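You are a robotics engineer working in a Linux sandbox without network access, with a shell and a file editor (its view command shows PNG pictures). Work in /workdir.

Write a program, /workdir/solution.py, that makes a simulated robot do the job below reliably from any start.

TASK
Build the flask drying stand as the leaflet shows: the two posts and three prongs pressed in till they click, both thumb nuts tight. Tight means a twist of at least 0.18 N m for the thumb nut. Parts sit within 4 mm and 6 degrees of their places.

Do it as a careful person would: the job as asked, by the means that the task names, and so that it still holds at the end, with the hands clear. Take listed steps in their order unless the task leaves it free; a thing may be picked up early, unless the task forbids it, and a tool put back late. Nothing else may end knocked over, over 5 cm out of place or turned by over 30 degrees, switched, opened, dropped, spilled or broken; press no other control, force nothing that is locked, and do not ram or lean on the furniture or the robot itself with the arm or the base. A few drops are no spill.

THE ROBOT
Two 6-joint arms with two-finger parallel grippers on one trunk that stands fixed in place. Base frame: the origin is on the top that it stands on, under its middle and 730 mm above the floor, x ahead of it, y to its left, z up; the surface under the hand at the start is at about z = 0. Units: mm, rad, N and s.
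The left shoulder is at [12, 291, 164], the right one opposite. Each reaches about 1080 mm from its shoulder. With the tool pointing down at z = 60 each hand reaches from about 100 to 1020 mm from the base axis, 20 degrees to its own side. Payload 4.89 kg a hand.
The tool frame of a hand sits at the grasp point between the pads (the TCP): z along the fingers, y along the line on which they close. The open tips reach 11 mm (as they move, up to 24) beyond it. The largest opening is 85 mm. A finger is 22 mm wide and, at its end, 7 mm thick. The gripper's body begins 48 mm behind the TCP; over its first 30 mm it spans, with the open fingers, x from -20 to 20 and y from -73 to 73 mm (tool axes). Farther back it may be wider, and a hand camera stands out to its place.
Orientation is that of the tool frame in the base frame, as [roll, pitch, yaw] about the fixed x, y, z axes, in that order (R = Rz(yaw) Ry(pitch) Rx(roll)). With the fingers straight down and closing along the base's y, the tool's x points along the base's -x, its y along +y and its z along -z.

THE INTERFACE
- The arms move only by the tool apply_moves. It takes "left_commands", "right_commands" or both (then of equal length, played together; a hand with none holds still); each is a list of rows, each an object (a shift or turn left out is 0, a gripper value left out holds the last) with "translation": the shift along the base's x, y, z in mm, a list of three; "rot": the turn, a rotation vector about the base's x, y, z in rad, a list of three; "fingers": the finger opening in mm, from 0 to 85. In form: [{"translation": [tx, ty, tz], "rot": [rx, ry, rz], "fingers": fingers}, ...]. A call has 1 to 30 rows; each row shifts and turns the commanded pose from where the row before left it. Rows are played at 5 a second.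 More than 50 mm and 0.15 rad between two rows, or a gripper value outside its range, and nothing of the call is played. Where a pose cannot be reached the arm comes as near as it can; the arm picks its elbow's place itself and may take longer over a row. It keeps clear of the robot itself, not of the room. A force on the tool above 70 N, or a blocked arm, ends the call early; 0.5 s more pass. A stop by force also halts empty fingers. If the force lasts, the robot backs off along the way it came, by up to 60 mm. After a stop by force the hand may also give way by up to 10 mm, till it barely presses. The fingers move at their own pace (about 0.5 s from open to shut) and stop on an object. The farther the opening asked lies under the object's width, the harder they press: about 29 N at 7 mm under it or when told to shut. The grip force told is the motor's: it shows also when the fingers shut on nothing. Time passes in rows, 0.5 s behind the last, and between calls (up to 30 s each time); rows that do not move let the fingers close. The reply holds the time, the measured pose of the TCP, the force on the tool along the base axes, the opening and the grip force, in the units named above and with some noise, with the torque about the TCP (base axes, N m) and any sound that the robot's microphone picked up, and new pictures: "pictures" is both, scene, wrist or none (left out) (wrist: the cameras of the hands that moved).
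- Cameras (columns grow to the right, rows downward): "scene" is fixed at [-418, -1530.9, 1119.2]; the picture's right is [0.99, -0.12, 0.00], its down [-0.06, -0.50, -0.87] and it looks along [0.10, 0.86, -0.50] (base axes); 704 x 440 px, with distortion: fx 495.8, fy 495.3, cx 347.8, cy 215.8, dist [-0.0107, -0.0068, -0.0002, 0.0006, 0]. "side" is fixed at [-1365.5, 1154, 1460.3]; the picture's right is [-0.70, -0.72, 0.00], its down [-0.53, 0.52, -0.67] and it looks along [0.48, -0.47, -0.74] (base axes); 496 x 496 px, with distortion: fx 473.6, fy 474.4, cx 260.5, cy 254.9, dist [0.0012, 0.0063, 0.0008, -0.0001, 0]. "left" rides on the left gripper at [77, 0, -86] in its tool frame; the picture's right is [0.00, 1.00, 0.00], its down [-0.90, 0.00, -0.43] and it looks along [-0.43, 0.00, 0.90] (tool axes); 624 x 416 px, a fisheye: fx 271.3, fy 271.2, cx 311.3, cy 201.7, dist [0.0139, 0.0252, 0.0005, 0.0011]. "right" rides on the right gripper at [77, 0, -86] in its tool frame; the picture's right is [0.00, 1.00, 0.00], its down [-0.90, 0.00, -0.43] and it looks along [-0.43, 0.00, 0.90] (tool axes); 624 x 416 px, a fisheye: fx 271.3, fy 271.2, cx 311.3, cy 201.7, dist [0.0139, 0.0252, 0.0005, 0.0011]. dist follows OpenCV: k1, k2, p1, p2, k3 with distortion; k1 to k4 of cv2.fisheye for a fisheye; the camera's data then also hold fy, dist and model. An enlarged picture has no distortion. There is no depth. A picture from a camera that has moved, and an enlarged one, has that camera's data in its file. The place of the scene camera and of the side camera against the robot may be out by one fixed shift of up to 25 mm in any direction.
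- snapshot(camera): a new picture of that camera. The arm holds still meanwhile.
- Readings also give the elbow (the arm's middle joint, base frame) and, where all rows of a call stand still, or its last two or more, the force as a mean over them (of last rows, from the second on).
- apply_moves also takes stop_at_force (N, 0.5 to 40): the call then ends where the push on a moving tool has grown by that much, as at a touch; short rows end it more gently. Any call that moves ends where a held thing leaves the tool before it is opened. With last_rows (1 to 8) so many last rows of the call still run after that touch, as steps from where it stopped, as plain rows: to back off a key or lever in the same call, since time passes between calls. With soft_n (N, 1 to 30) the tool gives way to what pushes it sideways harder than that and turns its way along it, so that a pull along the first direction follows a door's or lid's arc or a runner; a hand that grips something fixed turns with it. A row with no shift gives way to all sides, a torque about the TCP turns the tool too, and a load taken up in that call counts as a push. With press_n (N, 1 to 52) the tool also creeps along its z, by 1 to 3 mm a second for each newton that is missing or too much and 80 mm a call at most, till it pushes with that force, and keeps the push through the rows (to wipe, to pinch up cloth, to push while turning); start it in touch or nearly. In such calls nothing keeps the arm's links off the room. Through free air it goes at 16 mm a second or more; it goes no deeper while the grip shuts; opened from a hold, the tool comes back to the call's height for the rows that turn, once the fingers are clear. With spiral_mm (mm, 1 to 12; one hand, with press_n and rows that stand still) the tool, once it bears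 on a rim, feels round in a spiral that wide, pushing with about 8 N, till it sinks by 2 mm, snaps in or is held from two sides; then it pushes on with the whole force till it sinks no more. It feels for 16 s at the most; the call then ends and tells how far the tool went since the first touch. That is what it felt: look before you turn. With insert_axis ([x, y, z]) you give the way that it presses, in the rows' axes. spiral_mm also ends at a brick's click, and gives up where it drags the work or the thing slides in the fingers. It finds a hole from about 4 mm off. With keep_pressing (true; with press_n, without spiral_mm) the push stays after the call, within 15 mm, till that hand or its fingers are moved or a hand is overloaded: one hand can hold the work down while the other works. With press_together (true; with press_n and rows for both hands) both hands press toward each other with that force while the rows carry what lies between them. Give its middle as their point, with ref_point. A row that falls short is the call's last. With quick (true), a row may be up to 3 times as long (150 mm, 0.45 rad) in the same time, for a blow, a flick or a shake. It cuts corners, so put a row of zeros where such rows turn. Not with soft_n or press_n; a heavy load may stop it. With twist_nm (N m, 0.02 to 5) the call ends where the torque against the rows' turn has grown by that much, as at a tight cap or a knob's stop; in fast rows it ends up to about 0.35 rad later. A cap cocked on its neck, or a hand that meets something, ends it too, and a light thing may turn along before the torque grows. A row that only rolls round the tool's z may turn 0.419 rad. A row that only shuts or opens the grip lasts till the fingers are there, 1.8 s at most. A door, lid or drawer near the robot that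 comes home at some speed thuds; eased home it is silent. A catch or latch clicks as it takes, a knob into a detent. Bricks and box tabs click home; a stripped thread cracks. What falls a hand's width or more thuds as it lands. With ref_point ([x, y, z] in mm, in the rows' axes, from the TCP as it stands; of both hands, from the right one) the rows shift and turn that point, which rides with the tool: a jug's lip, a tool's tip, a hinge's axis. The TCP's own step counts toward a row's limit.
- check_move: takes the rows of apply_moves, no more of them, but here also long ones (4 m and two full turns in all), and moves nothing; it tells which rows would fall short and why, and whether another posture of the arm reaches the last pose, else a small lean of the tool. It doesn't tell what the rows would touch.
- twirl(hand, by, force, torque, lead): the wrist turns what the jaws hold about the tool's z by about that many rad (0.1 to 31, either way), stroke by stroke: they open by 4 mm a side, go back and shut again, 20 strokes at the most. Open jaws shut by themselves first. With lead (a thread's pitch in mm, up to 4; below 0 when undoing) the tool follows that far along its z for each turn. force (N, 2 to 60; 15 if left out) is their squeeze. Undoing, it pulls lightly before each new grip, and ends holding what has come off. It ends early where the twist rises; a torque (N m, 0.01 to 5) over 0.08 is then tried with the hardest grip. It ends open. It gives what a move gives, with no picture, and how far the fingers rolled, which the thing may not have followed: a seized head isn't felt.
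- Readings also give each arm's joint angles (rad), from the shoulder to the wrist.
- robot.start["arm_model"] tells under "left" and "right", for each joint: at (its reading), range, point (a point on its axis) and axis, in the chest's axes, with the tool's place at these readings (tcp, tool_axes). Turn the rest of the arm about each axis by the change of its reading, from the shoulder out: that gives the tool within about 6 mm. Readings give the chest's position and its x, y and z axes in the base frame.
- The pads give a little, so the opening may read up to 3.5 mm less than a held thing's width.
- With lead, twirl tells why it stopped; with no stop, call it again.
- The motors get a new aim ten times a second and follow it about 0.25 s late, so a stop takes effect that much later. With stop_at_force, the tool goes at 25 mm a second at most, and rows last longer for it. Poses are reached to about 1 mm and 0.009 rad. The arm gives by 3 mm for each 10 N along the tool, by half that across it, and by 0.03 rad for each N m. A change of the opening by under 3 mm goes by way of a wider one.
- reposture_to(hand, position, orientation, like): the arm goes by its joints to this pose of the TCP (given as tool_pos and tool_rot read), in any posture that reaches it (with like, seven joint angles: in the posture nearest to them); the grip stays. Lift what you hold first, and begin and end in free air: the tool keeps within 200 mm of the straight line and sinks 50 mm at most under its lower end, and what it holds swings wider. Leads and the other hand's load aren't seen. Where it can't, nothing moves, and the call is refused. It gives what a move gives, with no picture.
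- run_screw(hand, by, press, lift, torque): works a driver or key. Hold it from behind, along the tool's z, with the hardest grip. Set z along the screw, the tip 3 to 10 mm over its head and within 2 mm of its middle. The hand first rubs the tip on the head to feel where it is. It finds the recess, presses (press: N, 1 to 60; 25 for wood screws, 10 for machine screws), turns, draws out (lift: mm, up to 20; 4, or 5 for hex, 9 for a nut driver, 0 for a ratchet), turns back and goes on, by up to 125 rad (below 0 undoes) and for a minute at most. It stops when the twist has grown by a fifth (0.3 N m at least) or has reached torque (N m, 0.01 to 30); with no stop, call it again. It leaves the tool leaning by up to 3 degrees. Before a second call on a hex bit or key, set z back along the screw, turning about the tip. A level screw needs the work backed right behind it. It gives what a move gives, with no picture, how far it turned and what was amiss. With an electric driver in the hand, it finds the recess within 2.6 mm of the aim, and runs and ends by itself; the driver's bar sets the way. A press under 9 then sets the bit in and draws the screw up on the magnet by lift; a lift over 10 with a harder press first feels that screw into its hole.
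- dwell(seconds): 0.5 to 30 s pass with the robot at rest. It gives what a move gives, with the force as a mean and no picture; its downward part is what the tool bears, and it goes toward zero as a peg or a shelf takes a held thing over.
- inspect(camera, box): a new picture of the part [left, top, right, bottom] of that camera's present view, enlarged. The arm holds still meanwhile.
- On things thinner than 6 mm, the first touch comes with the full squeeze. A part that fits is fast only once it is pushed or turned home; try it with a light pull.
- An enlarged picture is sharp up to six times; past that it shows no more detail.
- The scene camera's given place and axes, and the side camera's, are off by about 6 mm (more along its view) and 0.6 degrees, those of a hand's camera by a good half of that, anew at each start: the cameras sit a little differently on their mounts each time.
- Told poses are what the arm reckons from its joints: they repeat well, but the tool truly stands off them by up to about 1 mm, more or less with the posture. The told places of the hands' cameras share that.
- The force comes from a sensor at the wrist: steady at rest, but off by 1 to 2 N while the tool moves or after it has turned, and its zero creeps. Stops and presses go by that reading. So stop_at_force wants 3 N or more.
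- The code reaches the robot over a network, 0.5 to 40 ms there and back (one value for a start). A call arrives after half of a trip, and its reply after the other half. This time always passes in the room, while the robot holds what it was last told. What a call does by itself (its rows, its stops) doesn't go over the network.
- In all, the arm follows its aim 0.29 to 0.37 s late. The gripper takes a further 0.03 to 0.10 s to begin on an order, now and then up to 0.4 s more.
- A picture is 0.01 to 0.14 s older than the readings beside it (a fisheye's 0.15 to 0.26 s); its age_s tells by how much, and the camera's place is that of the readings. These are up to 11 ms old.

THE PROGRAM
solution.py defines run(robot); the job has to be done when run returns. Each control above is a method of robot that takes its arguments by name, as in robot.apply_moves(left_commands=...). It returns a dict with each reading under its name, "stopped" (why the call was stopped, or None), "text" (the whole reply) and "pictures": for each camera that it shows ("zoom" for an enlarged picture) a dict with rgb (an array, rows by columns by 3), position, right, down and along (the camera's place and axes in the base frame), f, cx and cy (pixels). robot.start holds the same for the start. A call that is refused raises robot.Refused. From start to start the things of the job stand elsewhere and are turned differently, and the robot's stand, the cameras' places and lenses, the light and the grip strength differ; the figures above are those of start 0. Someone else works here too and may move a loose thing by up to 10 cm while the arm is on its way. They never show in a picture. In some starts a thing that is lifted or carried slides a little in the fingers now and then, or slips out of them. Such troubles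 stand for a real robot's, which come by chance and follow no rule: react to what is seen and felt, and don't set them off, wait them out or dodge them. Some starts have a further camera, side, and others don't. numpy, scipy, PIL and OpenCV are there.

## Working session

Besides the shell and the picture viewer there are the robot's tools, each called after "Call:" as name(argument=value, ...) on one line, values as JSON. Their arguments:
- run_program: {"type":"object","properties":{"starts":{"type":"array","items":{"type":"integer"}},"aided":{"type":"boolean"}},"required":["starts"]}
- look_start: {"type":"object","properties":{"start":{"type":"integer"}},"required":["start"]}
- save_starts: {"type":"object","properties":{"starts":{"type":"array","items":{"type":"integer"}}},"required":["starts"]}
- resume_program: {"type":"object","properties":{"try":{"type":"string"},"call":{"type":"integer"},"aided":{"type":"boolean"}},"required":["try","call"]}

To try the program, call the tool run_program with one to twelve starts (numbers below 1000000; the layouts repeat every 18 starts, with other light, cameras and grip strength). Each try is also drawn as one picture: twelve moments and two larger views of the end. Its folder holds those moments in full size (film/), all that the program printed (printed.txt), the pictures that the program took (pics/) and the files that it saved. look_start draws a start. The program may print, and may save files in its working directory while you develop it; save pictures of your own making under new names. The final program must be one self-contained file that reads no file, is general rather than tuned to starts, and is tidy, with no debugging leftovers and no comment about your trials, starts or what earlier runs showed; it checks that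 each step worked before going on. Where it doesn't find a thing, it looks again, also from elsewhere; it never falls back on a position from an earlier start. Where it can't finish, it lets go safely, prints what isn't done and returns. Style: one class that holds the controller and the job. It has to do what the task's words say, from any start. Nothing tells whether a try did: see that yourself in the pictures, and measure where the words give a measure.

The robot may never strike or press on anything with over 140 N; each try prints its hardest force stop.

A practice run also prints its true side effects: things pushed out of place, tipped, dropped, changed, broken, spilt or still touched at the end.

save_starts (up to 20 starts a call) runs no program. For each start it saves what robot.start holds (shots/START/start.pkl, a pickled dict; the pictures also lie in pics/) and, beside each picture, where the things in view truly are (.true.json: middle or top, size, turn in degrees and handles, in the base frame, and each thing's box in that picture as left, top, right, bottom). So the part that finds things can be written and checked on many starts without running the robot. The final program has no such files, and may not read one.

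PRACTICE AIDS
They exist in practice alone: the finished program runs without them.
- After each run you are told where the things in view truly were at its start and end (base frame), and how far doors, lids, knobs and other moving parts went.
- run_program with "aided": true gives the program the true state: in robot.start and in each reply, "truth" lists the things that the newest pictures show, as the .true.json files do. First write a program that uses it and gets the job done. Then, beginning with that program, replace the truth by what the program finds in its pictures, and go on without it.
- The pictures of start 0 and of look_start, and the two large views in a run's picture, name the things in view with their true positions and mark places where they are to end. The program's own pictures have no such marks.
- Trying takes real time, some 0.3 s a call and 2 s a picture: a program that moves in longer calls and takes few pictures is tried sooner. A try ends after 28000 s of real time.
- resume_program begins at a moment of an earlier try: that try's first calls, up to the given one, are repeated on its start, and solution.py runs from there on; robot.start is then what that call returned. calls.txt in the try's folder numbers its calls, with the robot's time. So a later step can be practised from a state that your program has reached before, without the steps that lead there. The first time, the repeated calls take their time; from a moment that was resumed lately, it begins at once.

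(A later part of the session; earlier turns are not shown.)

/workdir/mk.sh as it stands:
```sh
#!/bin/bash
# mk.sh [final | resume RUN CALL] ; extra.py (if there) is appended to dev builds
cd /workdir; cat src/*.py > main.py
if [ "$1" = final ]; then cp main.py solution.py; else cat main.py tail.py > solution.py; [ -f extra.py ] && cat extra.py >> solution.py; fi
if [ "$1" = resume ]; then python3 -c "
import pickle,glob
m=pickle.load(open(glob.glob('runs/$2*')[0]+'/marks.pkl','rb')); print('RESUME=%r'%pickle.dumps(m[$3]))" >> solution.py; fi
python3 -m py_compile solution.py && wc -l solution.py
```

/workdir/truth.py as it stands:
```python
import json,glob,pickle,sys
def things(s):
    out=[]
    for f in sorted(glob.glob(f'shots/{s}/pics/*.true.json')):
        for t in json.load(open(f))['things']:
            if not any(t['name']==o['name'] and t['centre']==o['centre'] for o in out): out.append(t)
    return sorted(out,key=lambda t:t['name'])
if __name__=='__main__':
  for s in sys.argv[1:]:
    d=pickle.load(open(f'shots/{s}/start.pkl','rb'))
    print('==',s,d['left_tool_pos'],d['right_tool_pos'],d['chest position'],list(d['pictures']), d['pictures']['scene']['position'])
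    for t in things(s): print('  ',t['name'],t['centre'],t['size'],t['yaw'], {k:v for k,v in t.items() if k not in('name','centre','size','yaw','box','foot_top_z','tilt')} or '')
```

```bash
cd /workdir && cat src/g_job.py tail.py
```

```text
    # ------------------------------------------------------------ handling

    def holds(self, hand, thing):
        return -4.5 < self.gap(hand) - thing.kind.width < 2.5

    def lower(self, hand, depth, force, pace=2.0):
        """Goes straight down till the tool has gone that deep or meets that force; tells whether it met it."""
        count = int(np.clip(np.ceil(depth / pace), 1, 30))
        rows = [row((0, 0, -depth / count))] * count
        return bool(self.call('apply_moves', **{hand + '_commands': rows}, stop_at_force=force)['stopped'])

    def lift(self, hand, height):
        self.must(self.move(hand, shift(z=height) @ self.tool(hand), speed=0.4))

    def press(self, hand, force, **options):
        if self.tool(hand)[2, 2] > -0.998:
            options['insert_axis'] = [0, 0, -1]
        self.call('apply_moves', **{hand + '_commands': [row()] * 5}, press_n=force, **options)

    def align(self, hand, pose, point=(0, 0, 0)):
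        """Goes to a pose such that this point of the tool frame is as close to its place as the arm's steps allow."""
        self.must(self.move(hand, pose, rest=2, speed=0.6))
        for _ in range(3):
            twist = np.round(rotation_between(self.tool(hand), pose) / (1.15 * TURN_STEP)) * TURN_STEP
            turned = shift(*self.tool(hand)[:3, 3]) @ turn(*twist) @ shift(*-self.tool(hand)[:3, 3]) @ self.tool(hand)
            travel = np.round((carry(pose, point) - carry(turned, point)) / (1.1 * SHIFT_STEP)) * SHIFT_STEP
            if not (travel[:2].any() or abs(travel[2]) > 1.5 or twist.any()):
                break
            self.must(self.call('apply_moves', **{hand + '_commands': [row(travel, twist), row(), row()]})['stopped'])

    def pick(self, thing, seat):
        """Grips a thing such that it can go onto this seat; tells whether there was a way."""
        for _ in range(4):
            for hand in HANDS:
                self.rise(hand)
            self.find(thing)
            stance = self.plan(thing, seat)
            if stance is None:
                return False
            hand, planned = stance.hand, self.pose_of(thing)
            self.follow(stance.ways)
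            self.set_gap(hand, thing.kind.width + OPENING)
            if self.is_there(hand, thing, stance.grip, planned):
                self.must(self.move(hand, self.pose_of(thing) @ inverse(planned) @ stance.above, rest=2, speed=0.6))
                if self.is_there(hand, thing, stance.grip, planned):
                    self.grasp(hand, thing, self.pose_of(thing) @ stance.grip, stance.above[2, 3] - stance.contact[2, 3])
                    return True
        raise RuntimeError(f'the {thing.name} is not where it was seen')

    def is_there(self, hand, thing, grip, planned):
        """Looks whether a thing still lies as planned, with room for the hand round it."""
        view = self.snapshot(hand)
        if not self.track(thing, view):
            gone = thing.carrier == 'holder' and not self.track(self.things['holder'], view)
            self.lose(self.things['holder'] if gone else thing)
            return False
        self.watch(view, self.things.get(thing.carrier, thing))
        pose = self.pose_of(thing)
        if thing.kind.turns > 4 and abs(pose[2, 2]) > 0.9:
            self.put(thing, shift(*(pose - planned)[:3, 3]) @ planned, thing.carrier)
        off = length(carry(self.pose_of(thing), thing.kind.corners) - carry(planned, thing.kind.corners)).max()
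        return off < 15 and self.taking(hand, thing, grip) is not None

    def grasp(self, hand, thing, contact, hover):
        """Comes down round a thing, grips it and, unless it is on its seat already, lifts it clear."""
        seated = thing.carrier == 'base'
        self.align(hand, shift(z=hover) @ contact)
        if self.lower(hand, self.tool(hand)[2, 3] - contact[2, 3], 7, pace=4):
            self.lift(hand, hover)
            raise RuntimeError(f'the fingers met something on the way down to the {thing.name}')
        self.set_gap(hand, 0)
        if not self.holds(hand, thing):
            self.set_gap(hand, thing.kind.width + OPENING)
            self.lift(hand, hover)
            raise RuntimeError(f'the fingers did not close on the {thing.name}')
        self.put(thing, self.pose_of(thing), hand)
        thing.pose[1, 3] -= carry(thing.pose, thing.kind.spots[0])[1]
        if not seated:
            self.lift(hand, hover)
            self.rise(hand)

    def measure_in_hand(self, hand, thing, view):
        """Measures how a thing sits between the pads, also if it has slid or swivelled; tells whether it shows there."""
        if not self.holds(hand, thing):
            raise RuntimeError(f'the {thing.name} has left the fingers')
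        pose, pads = self.pose_of(thing), self.tool(hand) @ shift(z=18)
        guesses = [shift(z=-slide) @ pose for slide in (0, 7, 14, 21, 28)]
        guesses += [pads @ turn(y=way * angle) @ inverse(pads) @ pose for angle in (0.1, 0.2, 0.3) for way in (-1, 1)]
        least, quality = 0.55, 0.0
        for guess in guesses:
            fit = self.fit(thing, [view], guess, HELD, frame=self.tool(hand))
            if fit.quality > least:
                self.put(thing, fit.pose, hand)
            quality = max(quality, fit.quality)
            least = max(0.66, quality + 0.06)
            if quality > 0.8:
                break
        return quality > 0.35

    def measure_base(self, hand, view):
        """Measures the base afresh, from beside the present pose if the held thing hides too much of it."""
        base, here = self.things['base'], self.tool(hand)
        for aside in (None, shift(y=85), shift(y=-85), shift(x=-90), shift(x=90)):
            if aside is not None:
                if self.slack(hand, straight(here, here @ aside)).min() < 0:
                    continue
                self.must(self.move(hand, here @ aside, rest=2))
                view = self.snapshot(hand)
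            found = self.share_in_sight(base, view) > 0.3 and self.track(base, view)
            if aside is not None:
                self.must(self.move(hand, here))
            if found:
                return
        self.lose(base)
        raise RuntimeError('the base is not where it was seen')

    def carry_to(self, hand, thing, seat):
        """Carries the held thing to high above a seat; gives the stance for setting it down, or None if there is none."""
        stances = self.settings(hand, thing, inverse(thing.pose), seat, self.joints(hand)[5])
        return next((stance for stance in stances[:4] if self.reach(hand, stance.postures)), None)

    def bring(self, hand, thing):
        """Brings the held part to just above its seat; tells whether it is held such that this could be done."""
        base, seat = self.things['base'], SEATS[thing.name]
        for _ in range(3):
            stance = self.carry_to(hand, thing, base.pose @ seat)
            if stance is None:
                return False
            view = self.snapshot(hand)
            if not self.measure_in_hand(hand, thing, view):
                return False
            self.measure_base(hand, view)
            contact = base.pose @ seat @ stance.spin @ inverse(thing.pose)
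            if length((contact - stance.contact)[:3, 3]) < 35 and length(rotation_between(contact, stance.contact)) < 0.1:
                break
        else:
            raise RuntimeError(f'the {thing.name} and its seat keep moving')
        for height in (12, 6):
            above = shift(z=thing.kind.lead_in + height) @ base.pose @ seat @ stance.spin
            self.align(hand, above @ inverse(thing.pose), thing.pose[:3, 3])
            if height > 6:
                view = self.snapshot(hand)
                self.measure_in_hand(hand, thing, view)
                if self.share_in_sight(base, view) > 0.3:
                    self.track(base, view)
        return True

    def insert(self, hand, thing):
        """Lowers the held thing onto its seat, feeling for the way in if it catches, and presses it home."""
        seat = self.things['base'].pose @ SEATS[thing.name]
        level = seat[2, 3] + THREAD * (thing.kind is KINDS['nut'])
        before = self.catches

        def missing():
            return self.pose_of(thing)[2, 3] - level

        def home():
            return self.catches > before if thing.name in IN_HOLDER else missing() < 2.5

        self.lower(hand, missing() + 3, 4.5)
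        self.press(hand, thing.kind.push)
        if not home():
            self.press(hand, max(8, thing.kind.push), spiral_mm=4)
            self.lower(hand, missing() + 3, 4.5)
            self.press(hand, thing.kind.push)
        if not (self.holds(hand, thing) and home()):
            self.lift(hand, thing.kind.lead_in + 12 - missing())
            raise RuntimeError(f'the {thing.name} did not go home')
        yaw, step = rotation_between(seat, self.pose_of(thing))[2], 2 * np.pi / thing.kind.turns
        self.put(thing, seat @ turn(z=round(yaw / step) * step), 'base')

    def let_go(self, hand, thing):
        self.set_gap(hand, thing.kind.width + OPENING)
        top = carry(self.pose_of(thing), thing.kind.corners)[:, 2].max()
        self.lift(hand, max(20, top + 10 - self.lowest(self.tool(hand), self.gap(hand))))

    def shift_aside(self, thing):
        """Puts a thing down on a free place of the table, where it can be gripped better."""
        for place in self.free_places(thing):
            if thing.carrier in HANDS or self.pick(thing, place):
                hand = thing.carrier
                stance = self.carry_to(hand, thing, place)
                if stance:
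                    self.must(self.move(hand, shift(z=110) @ stance.contact))
                    self.lower(hand, 113, 4.5, pace=4)
                    self.put(thing, place @ stance.spin)
                    self.let_go(hand, thing)
                    return
        raise RuntimeError(f'found no way to handle the {thing.name}')

    # ------------------------------------------------------------ the thumb nuts

    def roll(self, hand, angle, before=(), pace=0.4, sink=0.0, **options):
        """Plays these rows, then turns the hand clockwise seen from above; gives the stop and the torque at rest."""
        count = max(1, int(np.ceil(abs(angle) / pace)))
        rows = [*before, *[row((0, 0, -sink / count), (0, 0, -angle / count))] * count, row(), row(), row()]
        reply = self.call('apply_moves', **{hand + '_commands': rows}, **options)
        return reply['stopped'], reply[hand + '_wrist_torque'][2]

    def room_to_roll(self, hand, nut, way, most=STROKE):
        """How far the hand can roll this way round the nut."""
        angle = 0.0
        while angle < most and self.slack(hand, self.tool(hand) @ turn(z=way * (angle + 0.25)), nut.name)[0] > -2:
            angle += 0.2
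        return angle

    def twist_home(self, hand, nut, idle):
        """Twists a gripped nut on in small steps and opens; tells whether it has borne the twist of a tight nut."""
        room, torque = self.room_to_roll(hand, nut, 1, 1.6), idle
        while room > 0.05 and torque - idle < TWIST_AIM - 0.02:
            angle = min(room, np.clip((TWIST_AIM - torque + idle) / 0.6, 0.06, 0.3))
            stopped, torque = self.roll(hand, angle, pace=0.08)
            self.must(stopped)
            room -= angle
        return torque - self.roll(hand, 0, [{'fingers': nut.kind.width + 10}])[1] > TIGHT

    def tighten(self, hand, nut):
        """Runs the gripped nut down its stud stroke by stroke and twists it tight; ends with the fingers open."""
        place = carry(self.pose_of(nut), [0, 0, finger_reach(nut.kind.width) + 5])
        stopped, _ = self.roll(hand, self.room_to_roll(hand, nut, 1), twist_nm=0.15)
        for _ in range(40):
            self.must(self.roll(hand, -self.room_to_roll(hand, nut, -1), [{'fingers': nut.kind.width + 10}])[0])
            mend = np.round((place - self.tool(hand)[:3, 3]) / (1.1 * SHIFT_STEP)) * SHIFT_STEP
            grip = [row(mend), row(), {'fingers': 0}]
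            if stopped:
                idle = self.readings[hand + '_wrist_torque'][2]
                self.must(self.roll(hand, 0, grip, sink=SHIFT_STEP)[0])
                if self.holds(hand, nut) and self.twist_home(hand, nut, idle):
                    return
                stopped = None
            else:
                stopped, _ = self.roll(hand, self.room_to_roll(hand, nut, 1), grip, sink=SHIFT_STEP, twist_nm=0.15)
            if self.gap(hand) < nut.kind.width - 4.5:
                self.lose(nut)
                raise RuntimeError(f'the {nut.name} is off its stud')
        raise RuntimeError(f'the {nut.name} did not come tight')

    # ------------------------------------------------------------ the job

    def push_home(self, thing):
        """Presses on top of a part with the shut finger tips; tells whether it stands as low as it should."""
        first, pose = self.hand_at_work(), self.pose_of(thing)
        top = carry(pose, [0, 0, thing.kind.corners[:, 2].max() + finger_reach(0)])
        self.rise(first)
        yaw = np.arctan2(-self.tool(first)[1, 0], -self.tool(first)[0, 0])
        for hand, spin in product((first, other_hand(first)), (0, 1, -1, 2, -2, 3)):
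            contact = shift(*top) @ turn(z=yaw + spin) @ DOWN
            postures = joints_for(hand, straight(contact, shift(z=max(20, 232 - top[2])) @ contact))
            if self.rooms(hand, postures, 0, handled=thing.name).min() > 0 and self.reach(hand, postures):
                self.set_gap(hand, 0)
                self.align(hand, shift(z=10) @ contact)
                self.lower(hand, 13, 4.5)
                self.press(hand, 12)
                height = self.tool(hand)[2, 3] - top[2]
                self.lift(hand, 20)
                self.set_gap(hand, thing.kind.width + OPENING)
                return abs(height) < 3
        raise RuntimeError(f'found no way to press on the {thing.name}')

    def mend_catches(self):
        """Presses the pegs home again while a catch that was heard to pop out has not snapped back in."""
        pegs = [name for name in IN_HOLDER if self.things[name].carrier == 'base']
        for name in reversed(pegs):
            if self.catches < len(pegs):
                cap = self.things[name.replace('post', 'nut')]
                self.push_home(cap if cap.carrier == 'base' else self.things[name])
        return True

    def sits(self, hand, thing):
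        """Looks whether a part that has been let go sits on its seat."""
        self.rise(hand)
        view = self.snapshot(hand)
        if self.share_in_sight(self.things['base'], view) > 0.3:
            self.refit(self.things['base'], view)
        pose = self.pose_of(thing)
        fit = self.fit(thing, [self.enlarge(view, self.outline(thing, pose))], pose, [2, 2, 2, 0.02, 0.02, 0.02])
        return fit.quality > 0.5 and length((fit.pose - pose)[:3, 3]) < 4

    def install(self, thing):
        """One go at a part: takes it, brings it to its seat, fixes it there and looks; tells whether it is in."""
        base, seat = self.things['base'], SEATS[thing.name]
        self.find(base)
        if thing.carrier not in HANDS and not self.pick(thing, base.pose @ seat):
            self.shift_aside(thing)
            return False
        hand = thing.carrier
        if length((self.pose_of(thing) - base.pose @ seat)[:3, 3]) > 10 and not self.bring(hand, thing):
            self.shift_aside(thing)
            return False
        self.insert(hand, thing)
        if thing.kind is KINDS['nut']:
            self.tighten(hand, thing)
        self.let_go(hand, thing)
        if thing.kind is KINDS['nut'] and not self.push_home(thing):
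            raise RuntimeError(f'the {thing.name} is not down on the shelf')
        if not self.sits(hand, thing):
            self.lose(thing)
            raise RuntimeError(f'the {thing.name} does not show on its seat')
        thing.done = True
        return True

    def recover(self):
        """Notes what has left the fingers; opens empty hands and takes them up."""
        for hand in HANDS:
            thing = self.held_by(hand)
            if thing and not self.holds(hand, thing):
                self.lose(thing)
            if self.held_by(hand) is None:
                if self.readings[hand + '_finger_force'] > 2:
                    self.set_gap(hand, min(85, self.gap(hand) + OPENING))
                self.rise(hand)

    def persist(self, step, *arguments):
        """Tries a step, with a fresh start after each setback; tells whether it has worked."""
        for _ in range(ATTEMPTS):
            try:
                self.recover()
                if step(*arguments):
                    return True
            except (RuntimeError, self.robot.Refused) as setback:
                print(f'Setback: {setback}')
        return False

    def stand_back(self):
        """Puts down what a hand still holds, and takes both arms clear of the stand."""
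        for hand in HANDS:
            if self.held_by(hand):
                self.shift_aside(self.held_by(hand))
        hand = self.hand_at_work()
        self.rise(hand)
        any(self.reach(hand, [parked]) for parked in PARKINGS[3::13])
        return True

    def look_round(self):
        """Finds the things on the table and calibrates both hand cameras."""
        for hand in HANDS:
            self.must(self.move(hand, shift(z=430 - self.tool(hand)[2, 3]) @ self.tool(hand)))
        self.search(*[self.things[name] for name in NAMES[:3]])
        for hand in sorted(set(HANDS) - self.calibrated, key=lambda hand: hand != self.hand_at_work()):
            self.calibrate(hand)
        self.search(*self.things.values())
        return True

    def build(self):
        if self.persist(self.look_round):
            for name in SEATS:
                if not (self.persist(self.install, self.things[name]) and self.persist(self.mend_catches)):
                    break
        self.persist(self.stand_back)
        left = [name for name in SEATS if not self.things[name].done]
        print('Not done: ' + ', '.join(left) if left else 'The stand is built.')


def run(robot):
    StandBuilder(robot).build()


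# ======== development tracing
import pickle, time, copy, traceback
_TN={'leaflet':'drying stand leaflet','base':'drying stand base','holder':'peg holder','grid':'draining grid','shelf':'slotted shelf','cup':'brush cup','nut':'thumb nut','post':'square post','prong':'flask prong'}
np.set_printoptions(suppress=True,precision=2,linewidth=250)
class Traced(StandBuilder):
    def __init__(s,robot):
        s.log=open('log.txt','w'); s.n=0; s.depth=0; s.states={}; s.truth=[]; s.marks={}
        super().__init__(robot)
    def say(s,*a): print(' '*s.depth+' '.join(str(x) for x in a),file=s.log,flush=True)
    def state(s):
        return dict(readings={a:b for a,b in s.readings.items() if a not in('pictures','arm_model','text')},things={n:(None if t.pose is None else t.pose.copy(),t.carrier) for n,t in s.things.items()},flags={n:(t.found,t.done) for n,t in s.things.items()},catches=s.catches,mount=copy.deepcopy(s.mount_error),colour=dict(s.table_colour))
    def call(s,control,**k):
        if control in('snapshot','inspect'): s.states[s.n+1]=dict(s.state(),control=control,args=k)
        try: r=super().call(control,**k)
        except Exception as e:
            s.say('#REFUSED',control,e); raise
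        s.n+=1
        h=k.get('hand') or k.get('camera') or ('left' if 'left_commands' in k else 'right' if 'right_commands' in k else s.hand_at_work())
        if control in('snapshot','inspect'):
            s.states[s.n]['truth']=r.get('truth')
            s.say('#%d'%s.n,control,h,k.get('box',''),('HEARD '+r['heard']) if r.get('heard') else '')
            if control=='snapshot' and r.get('truth'): s.truth=r['truth']
        else:
            o={a:b for a,b in k.items() if not a.endswith('commands') and a!='hand'}; rows=k.get(h+'_commands',[])
            s.say('#%d'%s.n,'t%.0f'%r['t'],control if control!='apply_moves' else 'mv%d'%len(rows),h[0],o or '',r[h+'_tool_pos'],'F',r[h+'_ft_force'],'Tz',r[h+'_wrist_torque'][2],'g',r[h+'_finger_gap'],('STOP '+r['stopped'][:110]) if r['stopped'] else '',('HEARD '+r['heard']) if r.get('heard') else '',*[l[:150] for l in r['text'].split('\n') if 'since the first touch' in l])
        return r
    def err(s,thing):
        if not s.known(thing): return 'unknown'
        P=s.pose_of(thing); c=carry(P,thing.kind.middle); out='at %s yaw %.1f tilt %.1f'%(c.round(1),np.degrees(np.arctan2(P[1,0],P[0,0])),np.degrees(np.arccos(np.clip(P[2,2],-1,1))))
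        tr=[t for t in s.truth if t['name']==_TN[thing.name.split()[0]]]
        if tr:
            t=min(tr,key=lambda t:length(c-t['centre'])); out+=' | TRUE d %s yaw %s tilt %s'%((c-t['centre']).round(1),t['yaw'],t.get('tilt'))
        return out
def _wrap(name):
    f=getattr(StandBuilder,name)
    def g(s,*a,**k):
        th=[x for x in a if hasattr(x,'kind')]; t0=time.process_time()
        quiet=name in('fit','plan','candidates','twist_home','room_to_roll')
        if name=='install': s.marks[s.n]=s.state()
        if not quiet: s.say('>',name,*[x.name for x in th],*[x for x in a if isinstance(x,(str,int))]); s.depth+=1
        try: r=f(s,*a,**k)
        except Exception as e:
            if not quiet: s.depth-=1
            s.say('< EXC',name,repr(e)[:200]); raise
        if not quiet: s.depth-=1
        if name=='fit': s.say('fit',th[0].name,'q %.2f seen %.2f'%(r.quality,r.seen),'moved',(r.pose-a[2])[:3,3],(1000*rotation_between(a[2],r.pose)).round(0),('mount %s'%r.mount) if 'mount' in k else '')
        elif name=='candidates':
            if len(a)<3 or a[2]!=12 or r[0][0]<0.75: s.say('cand',th[0].name,a[2:],[(round(x[0],2),*x[1][:2,3].round().tolist()) for x in r[:3]])
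        elif name=='plan': s.say('plan',th[0].name,r and (r.hand,r.contact[:3,3].round(),'tilt %.0f'%np.degrees(np.arccos(min(1,-r.contact[2,2]))),'cost %.1f'%r.cost),'%.1fs'%(time.process_time()-t0))
        elif name in('track','spot','measure_in_hand'): s.say('<',name,r,s.err(th[0]),('inhand %s pitch %.1f'%(th[0].pose[:3,3],np.degrees(np.arctan2(th[0].pose[0,2],-th[0].pose[2,2])))) if th[0].carrier in HANDS else '')
        elif r is not None and not r: s.say('<',name,r)
        return r
    setattr(Traced,name,g)
for _n in 'fit plan candidates track spot measure_in_hand calibrate pick grasp bring insert tighten twist_home push_home install shift_aside measure_base sits lose stand_back'.split():
    if hasattr(StandBuilder,_n): _wrap(_n)
RESUME=None
def run(robot):
    s=Traced(robot)
    try:
        if RESUME:
            st=pickle.loads(RESUME); s.mount_error=st['mount']; s.table_colour=st['colour']; s.calibrated=set(HANDS); s.catches=st['catches']
            for n,t in s.things.items(): (t.pose,t.carrier),(t.found,t.done)=st['things'][n],st['flags'][n]
            s.look_round=lambda:True; _i=s.install; s.install=lambda t:t.done or _i(t)
        s.build()
    except Exception: s.say(traceback.format_exc()); print(traceback.format_exc()[-600:])
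    finally: pickle.dump(s.states,open('states.pkl','wb')); pickle.dump(s.marks,open('marks.pkl','wb'))
```

```bash
cd /workdir && sed -i 's/for parked in PARKINGS\[3::13\])/for parked in PARKINGS[3::4])/' src/g_job.py && ls extra.py 2>/dev/null; ./mk.sh
```

```text
1589 solution.py
```

Call:
run_program(starts=[10,3,4,9], aided=true)

```text
start 10: the program ran to its end; ended at 1483 s after 762 calls; force stops 0; side effects: none; picture: runs/018_start10/film.png
truly, at the start (base frame, mm): drying stand base middle [352.0, 126.0, 26.0], turned -94.0 degrees; draining grid middle [125.0, 248.0, 5.0], turned -28.0 degrees; slotted shelf middle [454.0, 431.0, 5.0], turned -90.0 degrees; brush cup middle [600.0, -308.0, 35.0], turned 3.0 degrees; flask prong middle [370.0, -233.0, 70.0], turned -109.0 degrees; flask prong middle [353.0, -281.0, 70.0], turned -109.0 degrees; flask prong middle [337.0, -328.0, 70.0], turned -109.0 degrees; square post middle [402.0, -139.0, 78.0], turned -109.0 degrees; thumb nut middle [193.0, -404.0, 9.0], turned -15.0 degrees; square post middle [386.0, -186.0, 78.0], turned -109.0 degrees; thumb nut middle [180.0, -288.0, 9.0], turned 138.0 degrees; drying stand leaflet middle [585.0, 35.0, 133.0], turned -82.0 degrees; bud vase middle [680.0, -430.0, 75.0], turned -90.0 degrees; peg holder middle [370.0, -233.0, 9.0], turned -109.0 degrees
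truly, at the end (base frame, mm): drying stand base middle [349.0, 127.0, 26.0], turned -93.0 degrees; draining grid middle [315.0, 158.0, 29.0], turned -94.0 degrees; slotted shelf middle [394.0, 124.0, 154.0], turned -93.0 degrees; brush cup middle [308.0, 32.0, 59.0], turned 0.0 degrees; flask prong middle [319.0, 224.0, 91.0], turned 57.0 degrees; flask prong middle [315.0, 159.0, 91.0], turned 57.0 degrees; flask prong middle [301.0, -90.0, 64.0], turned -29.0 degrees; square post middle [400.0, 224.0, 97.0], turned -93.0 degrees; thumb nut middle [388.0, 24.0, 168.0], turned 84.0 degrees; square post middle [388.0, 24.0, 97.0], turned -94.0 degrees; thumb nut middle [400.0, 224.0, 168.0], turned -115.0 degrees
Setback: the prong 3 does not show on its seat
Setback: the prong 3 did not go home
Setback: the base is not where it was seen
Setback: the base is nowhere to be seen
Setback: the base is nowhere to be seen
Setback: the base is nowhere to be seen
Not done: prong 3

start 3: the program ran to its end; ended at 831 s after 573 calls; force stops 0; side effects: none; picture: runs/018_start3/film.png
truly, at the start (base frame, mm): drying stand base middle [169.0, 81.0, 26.0], turned -96.0 degrees; draining grid middle [254.0, 349.0, 5.0], turned 14.0 degrees; slotted shelf middle [352.0, 119.0, 5.0], turned 68.0 degrees; brush cup middle [435.0, -50.0, 35.0], turned 14.0 degrees; flask prong middle [472.0, -255.0, 70.0], turned -93.0 degrees; flask prong middle [469.0, -305.0, 70.0], turned -93.0 degrees; flask prong middle [466.0, -355.0, 70.0], turned -93.0 degrees; square post middle [477.0, -155.0, 78.0], turned -93.0 degrees; thumb nut middle [484.0, 135.0, 9.0], turned -121.0 degrees; square post middle [475.0, -205.0, 78.0], turned -93.0 degrees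; thumb nut middle [263.0, -186.0, 9.0], turned -94.0 degrees; drying stand leaflet middle [644.0, 79.0, 133.0], turned -91.0 degrees; peg holder middle [472.0, -255.0, 9.0], turned -93.0 degrees; bud vase middle [680.0, -430.0, 75.0], turned -90.0 degrees; paper napkins middle [670.0, 510.0, 66.0], turned -78.0 degrees
truly, at the end (base frame, mm): drying stand base middle [169.0, 81.0, 26.0], turned -96.0 degrees; draining grid middle [135.0, 115.0, 29.0], turned 84.0 degrees; slotted shelf middle [352.0, 119.0, 5.0], turned 68.0 degrees; brush cup middle [123.0, -12.0, 59.0], turned 100.0 degrees; flask prong middle [472.0, -255.0, 70.0], turned -93.0 degrees; flask prong middle [469.0, -305.0, 70.0], turned -93.0 degrees; flask prong middle [466.0, -355.0, 70.0], turned -93.0 degrees; square post middle [468.0, -119.0, 73.0], turned -93.0 degrees; thumb nut middle [484.0, 135.0, 9.0], turned -121.0 degrees; square post middle [475.0, -205.0, 78.0], turned -93.0 degrees; thumb nut middle [263.0, -186.0, 9.0], turned -94.0 degrees
Setback: a move ended early: stopped in row 8 (right hand): the held thing left the tool; the commanded pose is now the measured one
Setback: the post 1 is nowhere to be seen
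Setback: the post 1 is nowhere to be seen
Setback: the post 1 is nowhere to be seen
Setback: the post 1 is nowhere to be seen
Setback: the post 1 is nowhere to be seen
Not done: post 1, post 2, shelf, nut 1, nut 2, prong 1, prong 2, prong 3

start 4: the program ran to its end; ended at 315 s after 182 calls; force stops 0; side effects: dry grid is still touched; picture: runs/018_start4/film.png
truly, at the start (base frame, mm): drying stand base middle [229.0, 46.0, 26.0], turned 76.0 degrees; draining grid middle [143.0, 299.0, 5.0], turned 165.0 degrees; slotted shelf middle [446.0, 429.0, 5.0], turned 30.0 degrees; brush cup middle [161.0, -304.0, 35.0], turned -153.0 degrees; flask prong middle [432.0, -266.0, 70.0], turned -75.0 degrees; flask prong middle [445.0, -314.0, 70.0], turned -75.0 degrees; flask prong middle [458.0, -362.0, 70.0], turned -75.0 degrees; square post middle [405.0, -169.0, 78.0], turned -75.0 degrees; thumb nut middle [357.0, -479.0, 9.0], turned 1.0 degrees; square post middle [418.0, -217.0, 78.0], turned -75.0 degrees; thumb nut middle [399.0, -58.0, 9.0], turned -161.0 degrees; drying stand leaflet middle [623.0, 79.0, 133.0], turned -86.0 degrees; bud vase middle [680.0, -430.0, 75.0], turned -90.0 degrees; peg holder middle [432.0, -266.0, 9.0], turned -75.0 degrees
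truly, at the end (base frame, mm): drying stand base middle [242.0, 66.0, 26.0], turned 79.0 degrees; draining grid middle [273.0, 38.0, 55.0], turned -101.0 degrees; slotted shelf middle [446.0, 429.0, 5.0], turned 30.0 degrees; brush cup middle [161.0, -304.0, 35.0], turned -153.0 degrees; flask prong middle [432.0, -266.0, 70.0], turned -75.0 degrees; flask prong middle [445.0, -314.0, 70.0], turned -75.0 degrees; flask prong middle [458.0, -362.0, 70.0], turned -75.0 degrees; square post middle [405.0, -169.0, 78.0], turned -75.0 degrees; thumb nut middle [357.0, -479.0, 9.0], turned 1.0 degrees; square post middle [418.0, -217.0, 78.0], turned -75.0 degrees; thumb nut middle [399.0, -58.0, 9.0], turned -161.0 degrees; drying stand leaflet middle [623.0, 79.0, 133.0], turned -86.0 degrees; peg holder middle [432.0, -266.0, 9.0], turned -75.0 degrees
Setback: the grid did not go home
Setback: the base is not where it was seen
Setback: the grid did not go home
Setback: the grid did not go home
Setback: the grid did not go home
Setback: the grid did not go home
Setback: found no way to handle the grid
Setback: found no way to handle the grid
Setback: found no way to handle the grid
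Setback: found no way to handle the grid
Setback: found no way to handle the grid
Setback: found no way to handle the grid
Not done: grid, cup, post 1, post 2, shelf, nut 1, nut 2, prong 1, prong 2, prong 3

start 9: the program ran to its end; ended at 446 s after 280 calls; force stops 0; side effects: dry nut0 is still touched; picture: runs/018_start9/film.png
truly, at the start (base frame, mm): drying stand base middle [336.0, 147.0, 26.0], turned -112.0 degrees; draining grid middle [284.0, 428.0, 5.0], turned -119.0 degrees; slotted shelf middle [85.0, 220.0, 5.0], turned -94.0 degrees; brush cup middle [143.0, 36.0, 35.0], turned -159.0 degrees; flask prong middle [342.0, -191.0, 70.0], turned -71.0 degrees; flask prong middle [358.0, -238.0, 70.0], turned -71.0 degrees; flask prong middle [374.0, -285.0, 70.0], turned -71.0 degrees; square post middle [310.0, -96.0, 78.0], turned -71.0 degrees; thumb nut middle [121.0, -224.0, 9.0], turned 55.0 degrees; square post middle [326.0, -143.0, 78.0], turned -71.0 degrees; thumb nut middle [505.0, -91.0, 9.0], turned 9.0 degrees; drying stand leaflet middle [591.0, 159.0, 133.0], turned -90.0 degrees; bud vase middle [630.0, -380.0, 75.0], turned -90.0 degrees; peg holder middle [342.0, -191.0, 9.0], turned -71.0 degrees
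truly, at the end (base frame, mm): drying stand base middle [337.0, 147.0, 26.0], turned -113.0 degrees; draining grid middle [317.0, 188.0, 29.0], turned -113.0 degrees; slotted shelf middle [379.0, 130.0, 154.0], turned -113.0 degrees; brush cup middle [267.0, 71.0, 59.0], turned 180.0 degrees; flask prong middle [342.0, -191.0, 70.0], turned -71.0 degrees; flask prong middle [358.0, -238.0, 70.0], turned -71.0 degrees; flask prong middle [374.0, -285.0, 70.0], turned -71.0 degrees; square post middle [417.0, 222.0, 97.0], turned -113.0 degrees; thumb nut middle [417.0, 221.0, 216.0], turned -178.0 degrees; square post middle [340.0, 37.0, 97.0], turned -113.0 degrees; thumb nut middle [505.0, -91.0, 9.0], turned 9.0 degrees; drying stand leaflet middle [591.0, 159.0, 133.0], turned -90.0 degrees; paper napkins middle [620.0, 560.0, 66.0], turned -78.0 degrees
Setback: a move ended early: it fell short
Setback: the post 1 did not go home
Setback: the base is not where it was seen
Setback: found no way to handle the nut 1
Setback: found no way to handle the nut 1
Setback: found no way to handle the nut 1
Setback: found no way to handle the nut 1
Setback: found no way to handle the nut 1
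Setback: found no way to handle the nut 1
Setback: found no way to handle the nut 1
Setback: found no way to handle the nut 1
Setback: found no way to handle the nut 1
Setback: found no way to handle the nut 1
Setback: found no way to handle the nut 1
Setback: found no way to handle the nut 1
Not done: nut 1, nut 2, prong 1, prong 2, prong 3
```

```bash
cd /workdir && cat lg.sh sh.py dv.py && grep -n "install prong 3" runs/018_start10/log.txt | head -3; wc -l runs/018*/log.txt
```

```text
#!/bin/bash
# lg.sh run from to : compact log
f=$(ls -d /workdir/runs/$1*)/log.txt
sed -n "${2:-1},${3:-\$}p" $f | grep -v -E "^ *(> (search|park|track|spot|measure_in_hand|measure_base|let_go)|#[0-9]+ inspect)" | grep -v -E "^ *#[0-9]+ t[0-9]+ mv[0-9]+ [lr]  .* g [0-9.]+ *$" | sed -E 's/^ +//; s/stopped in row [0-9]+ \([a-z]+ hand\): //; s/the force on the tool changed by as much.{0,60}/touch/; s/ +/ /g; s/\[ /[/g' | cut -c1-${W:-210}
# sh.py [-sSCALE] [-cCOLS] run n n n [run n n]...
from dv import *
sc,cols,ims=0.7,3,[]
for a in sys.argv[1:]:
    if a.startswith('-s'): sc=float(a[2:])
    elif a.startswith('-c'): cols=int(a[2:])
    elif a.startswith('r'): R=Run(a[1:])
    else:
        im=cv2.imread(R.files[int(a)]); cv2.putText(im,R.dir.split('/')[-1]+' #'+a,(5,18),0,0.6,(0,0,255),2); ims.append(im)
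sheet(ims,cols,sc)
import pickle,glob,json,sys,re,time,os
os.environ['OMP_NUM_THREADS']='1'; os.environ['OPENBLAS_NUM_THREADS']='1'
import truth
exec(compile(''.join(open(f).read() for f in sorted(glob.glob('/workdir/src/*.py'))),'/workdir/main.py','exec'))
open('/workdir/main.py','w').write(''.join(open(f).read() for f in sorted(glob.glob('/workdir/src/*.py'))))
np.set_printoptions(suppress=True,precision=2,linewidth=200)
def surveys():
    for d in sorted(glob.glob('/workdir/runs/01[34]_*')):
        n=int(d.split('start')[1]); yield n,pickle.load(open(d+'/survey.pkl','rb'))
def builder(readings): return StandBuilder(SimpleNamespace(start=readings))
TN={'leaflet':'drying stand leaflet','base':'drying stand base','holder':'peg holder','grid':'draining grid','shelf':'slotted shelf','cup':'brush cup','nut':'thumb nut','post':'square post','prong':'flask prong'}
def yaw_of(T): return np.degrees(np.arctan2(T[1,0],T[0,0]))
def draw(view,edges,pose,im=None,col=(255,0,255)):
    if im is None: im=np.clip(view.image*130,0,255).astype(np.uint8)[:,:,::-1].copy()
    for c,_ in edges:
        for u in project(view,outline_samples(view,carry(pose,c))[0]):
            if abs(u).max()<5000: cv2.circle(im,(int(u[0]*16),int(u[1]*16)),8,col,-1,cv2.LINE_AA,4)
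    return im
class Run:
    def __init__(r,key):
        r.dir=sorted(glob.glob('/workdir/runs/%s*'%key))[0]; r.states=pickle.load(open(r.dir+'/states.pkl','rb'))
        fs=sorted([f for f in glob.glob(r.dir+'/pics/*.png') if not os.path.basename(f).startswith('000')],key=lambda f:int(os.path.basename(f).split('_')[0]))
        ks=[k for k in sorted(r.states) if 'truth' in r.states[k]]
        r.files=dict(zip(ks,fs))
    def pic(r,n):
        p=json.load(open(r.files[n][:-3]+'json')); p['rgb']=cv2.imread(r.files[n])[:,:,::-1].copy(); return p
    def at(r,n):
        st=r.states[n]; s=builder(st['readings'])
        for k,(p,c) in st['things'].items():
            if k in s.things: s.things[k].pose,s.things[k].carrier=p,c
        for k,t in s.things.items(): t.found=st["flags"][k][0] if "flags" in st else t.pose is not None
        s.mount_error=st['mount']; s.table_colour=dict(st['colour']); s.calibrated={h for h in HANDS if st['mount'][h].any()}
        return s,s.view_from(st['args']['camera'],r.pic(n))
    def truth(r,n):
        return next(r.states[k]['truth'] for k in sorted(r.states,reverse=True) if k<=n and r.states[k]['control']=='snapshot')
def sheet(ims,cols,scale=1,out='/workdir/v/a.png'):
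    H=max(i.shape[0] for i in ims); ims=[np.pad(i,((0,H-i.shape[0]),(0,624-i.shape[1]),(0,0))) for i in ims]
    ims+=[0*ims[0]]*(-len(ims)%cols)
    cv2.imwrite(out,cv2.resize(np.vstack([np.hstack(ims[i:i+cols]) for i in range(0,len(ims),cols)]),None,fx=scale,fy=scale,interpolation=cv2.INTER_AREA))
1114:> install prong 3
1197:> install prong 3
1233:> install prong 3
  1539 runs/018_start10/log.txt
  1207 runs/018_start3/log.txt
   493 runs/018_start4/log.txt
   634 runs/018_start9/log.txt
  3873 total
```

View /workdir/runs/018_start10/film.png

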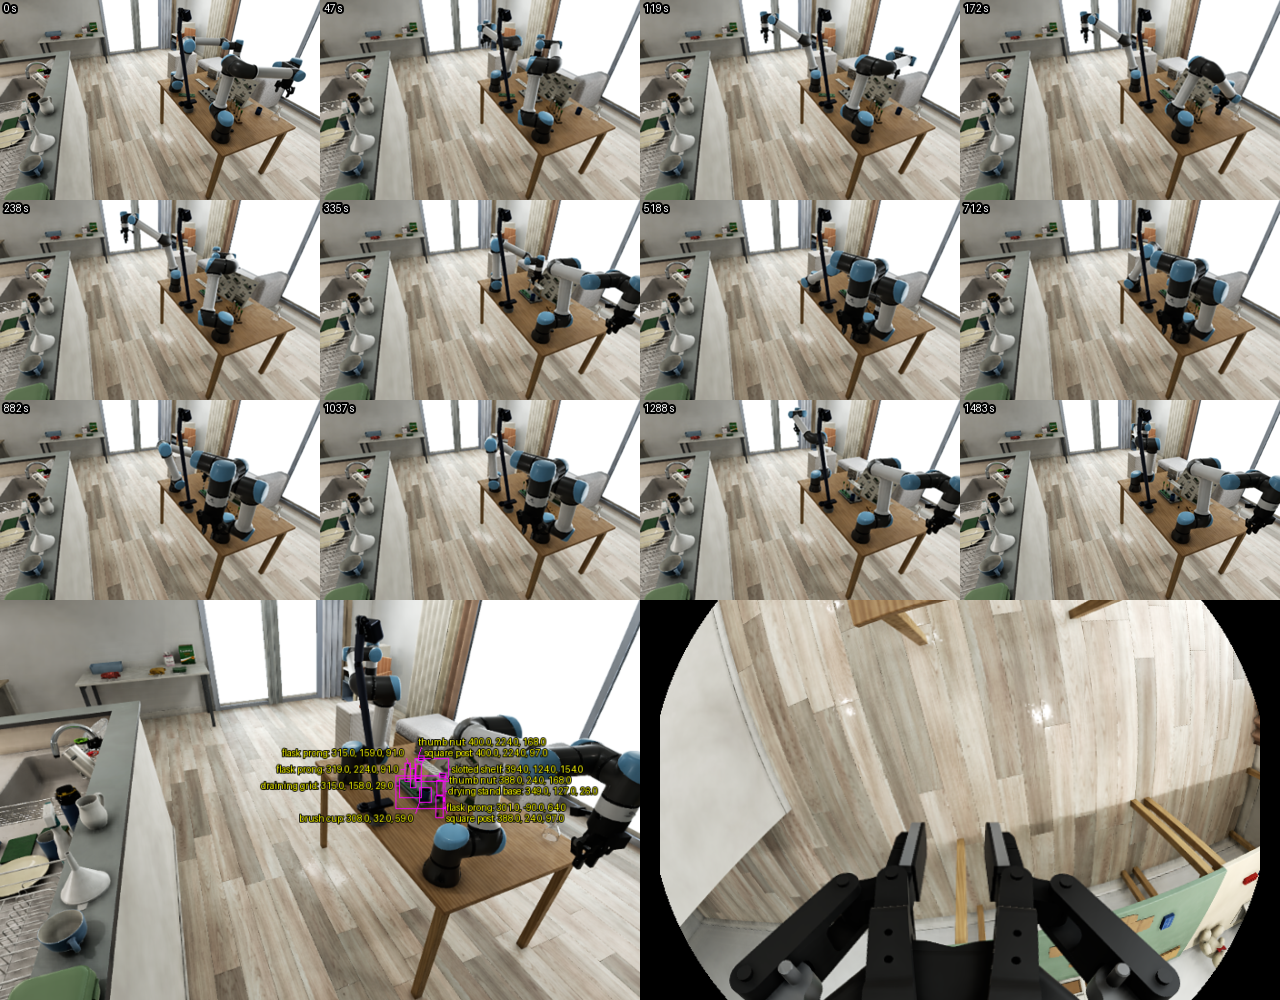

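```bash
cd /workdir && W=170 ./lg.sh 018_start10 1114 1345
```

```text
> install prong 3
> pick prong 3
plan prong 3 ('left', array([337., -328., 128.]), 'tilt 0', 'cost 0.6') 1.3s
#565 snapshot left 
fit prong 3 q 0.93 seen 1.00 moved [0.69 0.16 0.1 ] [-0. -1. -5.] 
< track True at [337.2 -328.1 70.1] yaw -109.3 tilt 0.0 | TRUE d [0.2 -0.1 0.1] yaw -109.0 tilt 0 
#568 snapshot left 
fit prong 3 q 1.00 seen 1.00 moved [0.15 0.92 0.9 ] [1. -1. -1.] 
< track True at [337.3 -327.3 71. ] yaw -109.1 tilt 0.1 | TRUE d [0.3 0.7 1. ] yaw -109.0 tilt 0 
> grasp prong 3 left
#571 t968 mv11 l {'stop_at_force': 7} [337.6, -327.0, 128.3] F [-0.2, -0.7, 0.2] Tz 0.01 g 31.6 
> bring prong 3 left
#576 snapshot left 
fit prong 3 q 0.64 seen 0.66 moved [-0.59 -0.5 -1.48] [-7. 6. -0.] 
fit prong 3 q 0.64 seen 0.67 moved [-1. -1.02 3.54] [-2. 3. -0.] 
fit prong 3 q 0.38 seen 0.70 moved [-2.94 -4.07 0.89] [-28. 20. -0.] 
fit prong 3 q 0.08 seen 0.73 moved [-0.52 -0.67 -0.14] [-5. 4. -0.] 
fit prong 3 q 0.14 seen 0.80 moved [-0.02 -0.07 -0.1 ] [-1. 0. -0.] 
fit prong 3 q 0.22 seen 0.67 moved [-0.14 -0.25 0.12] [-2. 1. 0.] 
fit prong 3 q 0.13 seen 0.65 moved [-0.44 -0.6 -0.17] [-5. 4. -0.] 
fit prong 3 q 0.25 seen 0.67 moved [-0.85 -1.2 1.68] [-7. 5. -0.] 
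fit prong 3 q 0.18 seen 0.64 moved [-0.07 -0.08 -0.3 ] [-1. 1. -0.] 
fit prong 3 q 0.24 seen 0.68 moved [-0.7 -0.99 0.26] [-8. 6. -0.] 
fit prong 3 q 0.16 seen 0.63 moved [0.51 0.77 -0.25] [5. -3. 0.] 
< measure_in_hand True at [313.3 93.4 270.8] yaw -93.8 tilt 0.4 | TRUE d [0.3 0.4 -0.2] yaw -94.0 tilt 0 inhand [-1.26 -0.43 122.98] pitch 0.6
#578 snapshot left 
#581 snapshot left 
fit base q 0.88 seen 0.41 moved [-0.47 0.55 0.11] [1. 0. 5.] 
< track True at [352.1 127.7 26.7] yaw -93.3 tilt 0.2 | TRUE d [0.1 0.7 0.7] yaw -94.0 tilt 0 
#586 snapshot left 
fit prong 3 q 0.49 seen 0.66 moved [-0. 0.4 0.42] [3. -1. 0.] 
fit prong 3 q 0.32 seen 0.67 moved [-0.97 -1.16 0.84] [-8. 6. -0.] 
fit prong 3 q 0.31 seen 0.70 moved [-0.15 -0.17 0.12] [-1. 1. 0.] 
fit prong 3 q 0.44 seen 0.73 moved [2.06 3.29 -0.42] [21. -13. 0.] 
fit prong 3 q 0.25 seen 0.57 moved [0.11 0.2 0.08] [1. -1. 0.] 
fit prong 3 q 0.27 seen 0.67 moved [0.22 0.42 1.69] [6. -4. 0.] 
fit prong 3 q 0.58 seen 0.65 moved [0.21 0.96 -0.8 ] [5. -1. 0.] 
fit prong 3 q 0.22 seen 0.68 moved [-0.37 -0.56 1.92] [-1. 0. 0.] 
fit prong 3 q 0.25 seen 0.64 moved [1.02 1.53 1.43] [14. -9. -0.] 
fit prong 3 q 0.22 seen 0.68 moved [-0.54 -0.86 1.06] [-5. 3. 0.] 
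fit prong 3 q 0.14 seen 0.63 moved [-0.55 -0.92 0.61] [-5. 3. -0.] 
< measure_in_hand True at [314.6 94.5 116.6] yaw -93.3 tilt 0.3 | TRUE d [0.6 0.5 -0.4] yaw -93.0 tilt 1 inhand [-1.26 -0.43 122.98] pitch 0.6
> insert prong 3 left
#591 t995 mv11 l {'stop_at_force': 4.5} [313.9, 94.8, 150.0] F [2.1, 1.3, -1.4] Tz -0.02 g 13.3 STOP touch
#592 t996 mv5 l {'press_n': 10} [314.1, 94.7, 150.0] F [-1.5, 2.7, 8.5] Tz 0.03 g 13.3 
> sits prong 3 left
#596 snapshot left 
fit prong 3 q 1.00 seen 1.00 moved [0.47 1.43 3.89] [7. -4. -1.] 
< sits False
> lose prong 3
< EXC install RuntimeError('the prong 3 does not show on its seat')
> install prong 3
> pick prong 3
#599 snapshot left 
fit prong 3 q 0.76 seen 1.00 moved [-0.44 0.04 0.04] [-0. -0. 2.] 
< spot True at [313.6 94.8 91.8] yaw -93.2 tilt 0.2 | TRUE d [-0.4 0.8 0.8] yaw -93.0 tilt 0 
plan prong 3 ('left', array([313., 95., 150.]), 'tilt 0', 'cost 0.2') 1.2s
#603 snapshot left 
fit prong 3 q 0.90 seen 1.00 moved [0. -0.12 0.09] [0. -0. 2.] 
< track True at [313.6 94.6 91.9] yaw -93.1 tilt 0.2 | TRUE d [-0.4 0.6 0.9] yaw -93.0 tilt 0 
#606 snapshot left 
fit prong 3 q 1.00 seen 1.00 moved [-0.06 0.26 0.53] [0. -1. 0.] 
< track True at [313.5 94.9 92.4] yaw -93.2 tilt 0.2 | TRUE d [-0.5 0.9 1.4] yaw -93.0 tilt 0 
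> grasp prong 3 left
#610 t1016 mv11 l {'stop_at_force': 7} [313.3, 94.5, 150.9] F [-0.1, -0.1, 0.0] Tz 0.0 g 31.6 
> insert prong 3 left
#612 t1019 mv2 l {'stop_at_force': 4.5} [313.3, 94.4, 150.7] F [0.6, -1.1, 0.0] Tz -0.03 g 13.7 STOP touch
#613 t1020 mv5 l {'press_n': 10} [313.2, 94.1, 150.7] F [-0.2, -0.7, 9.6] Tz -0.04 g 13.7 
#614 t1037 mv5 l {'press_n': 10, 'spiral_mm': 4} [311.9, 94.0, 150.8] F [-8.1, -7.9, 8.0] Tz -0.02 g 13.7 the left tool went since the first touch: [-1.4, 0.1, -0.1]
#615 t1038 mv2 l {'stop_at_force': 4.5} [311.5, 93.7, 150.8] F [-0.7, -1.9, 0.7] Tz 0.01 g 13.7 STOP touch
#616 t1040 mv5 l {'press_n': 10} [311.6, 93.6, 150.8] F [-2.3, -0.2, 8.6] Tz -0.02 g 13.7 
#617 t1041 mv2 l [311.4, 93.7, 171.4] F [0.1, -0.1, 0.2] Tz -0.01 g 13.7 HEARD pop
< EXC insert RuntimeError('the prong 3 did not go home')
< EXC install RuntimeError('the prong 3 did not go home')
> install prong 3
> bring prong 3 left
#619 snapshot left 
fit prong 3 q 0.80 seen 0.67 moved [-0.36 -0.1 -1. ] [-1. 3. 0.] 
< measure_in_hand True at [312.4 94. 271.5] yaw -92.8 tilt 0.7 | TRUE d [0.4 0. 0.5] yaw -92.0 tilt 0 inhand [-0.14 -0.37 123.55] pitch 0.2
#621 snapshot left 
#624 snapshot left 
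#627 snapshot left 
fit base q 0.61 seen 0.36 moved [-2.66 0.33 -0.01] [-0. -0. 4.] 
cand base (25,) [(0.44, 351.0, 127.0), (0.37, 332.0, 128.0), (0.36, 347.0, 143.0)]
< spot False at [352.1 127.7 26.7] yaw -93.3 tilt 0.2 | TRUE d [3.1 0.7 0.7] yaw -93.0 tilt 0 
cand base (130,) [(0.57, 334.0, 127.0), (0.47, 345.0, 144.0), (0.43, 352.0, 124.0)]
< spot False at [352.1 127.7 26.7] yaw -93.3 tilt 0.2 | TRUE d [3.1 0.7 0.7] yaw -93.0 tilt 0 
< track False at [352.1 127.7 26.7] yaw -93.3 tilt 0.2 | TRUE d [3.1 0.7 0.7] yaw -93.0 tilt 0 
#631 snapshot left 
> lose base
< EXC measure_base RuntimeError('the base is not where it was seen')
< EXC bring RuntimeError('the base is not where it was seen')
< EXC install RuntimeError('the base is not where it was seen')
> install prong 3
#634 snapshot left 
cand base (None,) [(0.48, 353.0, 120.0), (0.36, 351.0, 137.0), (0.3, 370.0, 130.0)]
< spot False at [352.1 127.7 26.5] yaw -93.3 tilt 0.2 | TRUE d [3.1 0.7 0.5] yaw -93.0 tilt 0 
#636 snapshot left 
cand base (None,) [(0.46, 352.0, 123.0), (0.36, 349.0, 138.0), (0.33, 369.0, 129.0)]
< spot False at [352.1 127.7 26.5] yaw -93.3 tilt 0.2 | TRUE d [3.1 0.7 0.5] yaw -93.0 tilt 0 
#638 snapshot left 
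cand base (None,) [(0.44, 354.0, 121.0), (0.38, 351.0, 134.0), (0.32, 332.0, 127.0)]
< spot False at [352.1 127.7 26.5] yaw -93.3 tilt 0.2 | TRUE d [3.1 0.7 0.5] yaw -93.0 tilt 0 
#641 snapshot left 
cand base (None,) [(0.63, 360.0, 124.0), (0.4, 373.0, 139.0), (0.34, 344.0, 132.0)]
< spot False at [352.1 127.7 26.5] yaw -93.3 tilt 0.2 | TRUE d [3.1 0.7 0.5] yaw -93.0 tilt 0 
#644 snapshot left 
cand base (None,) [(0.4, 351.0, 126.0), (0.34, 349.0, 109.0), (0.29, 348.0, 145.0)]
< spot False at [352.1 127.7 26.5] yaw -93.3 tilt 0.2 | TRUE d [3.1 0.7 0.5] yaw -93.0 tilt 0 
#648 snapshot right 
cand base (None,) [(0.6, 356.0, 122.0), (0.37, 373.0, 125.0), (0.37, 352.0, 108.0)]
< spot False at [352.1 127.7 26.5] yaw -93.3 tilt 0.2 | TRUE d [3.1 0.7 0.5] yaw -93.0 tilt 0 
#651 snapshot right 
cand base (None,) [(0.29, 429.0, 52.0), (0.28, -18.0, -139.0), (0.26, 401.0, 6.0)]
< spot False at [352.1 127.7 26.5] yaw -93.3 tilt 0.2 | TRUE d [3.1 0.7 0.5] yaw -93.0 tilt 0 
#654 snapshot left 
cand base (None,) [(0.58, 359.0, 129.0), (0.42, 378.0, 135.0), (0.4, 380.0, 148.0)]
< spot False at [352.1 127.7 26.5] yaw -93.3 tilt 0.2 | TRUE d [3.1 0.7 0.5] yaw -93.0 tilt 0 
#657 snapshot left 
cand base (None,) [(0.39, 348.0, 128.0), (0.31, 329.0, 130.0), (0.31, 346.0, 148.0)]
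< spot False at [352.1 127.7 26.5] yaw -93.3 tilt 0.2 | TRUE d [3.1 0.7 0.5] yaw -93.0 tilt 0 
#660 snapshot left 
cand base (None,) [(0.57, 348.0, 123.0), (0.41, 358.0, 112.0), (0.39, 364.0, 124.0)]
< spot False at [352.1 127.7 26.5] yaw -93.3 tilt 0.2 | TRUE d [3.1 0.7 0.5] yaw -93.0 tilt 0 
#662 snapshot left 
cand base (None,) [(0.39, 339.0, 126.0), (0.39, 350.0, 128.0), (0.34, 336.0, 139.0)]
< spot False at [352.1 127.7 26.5] yaw -93.3 tilt 0.2 | TRUE d [3.1 0.7 0.5] yaw -93.0 tilt 0 
#665 snapshot right 
cand base (None,) [(0.46, 364.0, 124.0), (0.42, 382.0, 46.0), (0.4, 370.0, 98.0)]
< spot False at [352.1 127.7 26.5] yaw -93.3 tilt 0.2 | TRUE d [3.1 0.7 0.5] yaw -93.0 tilt 0 
#668 snapshot right 
cand base (None,) [(0.46, 354.0, 121.0), (0.36, 348.0, 133.0), (0.33, 335.0, 120.0)]
< spot False at [352.1 127.7 26.5] yaw -93.3 tilt 0.2 | TRUE d [3.1 0.7 0.5] yaw -93.0 tilt 0 
#671 snapshot right 
```

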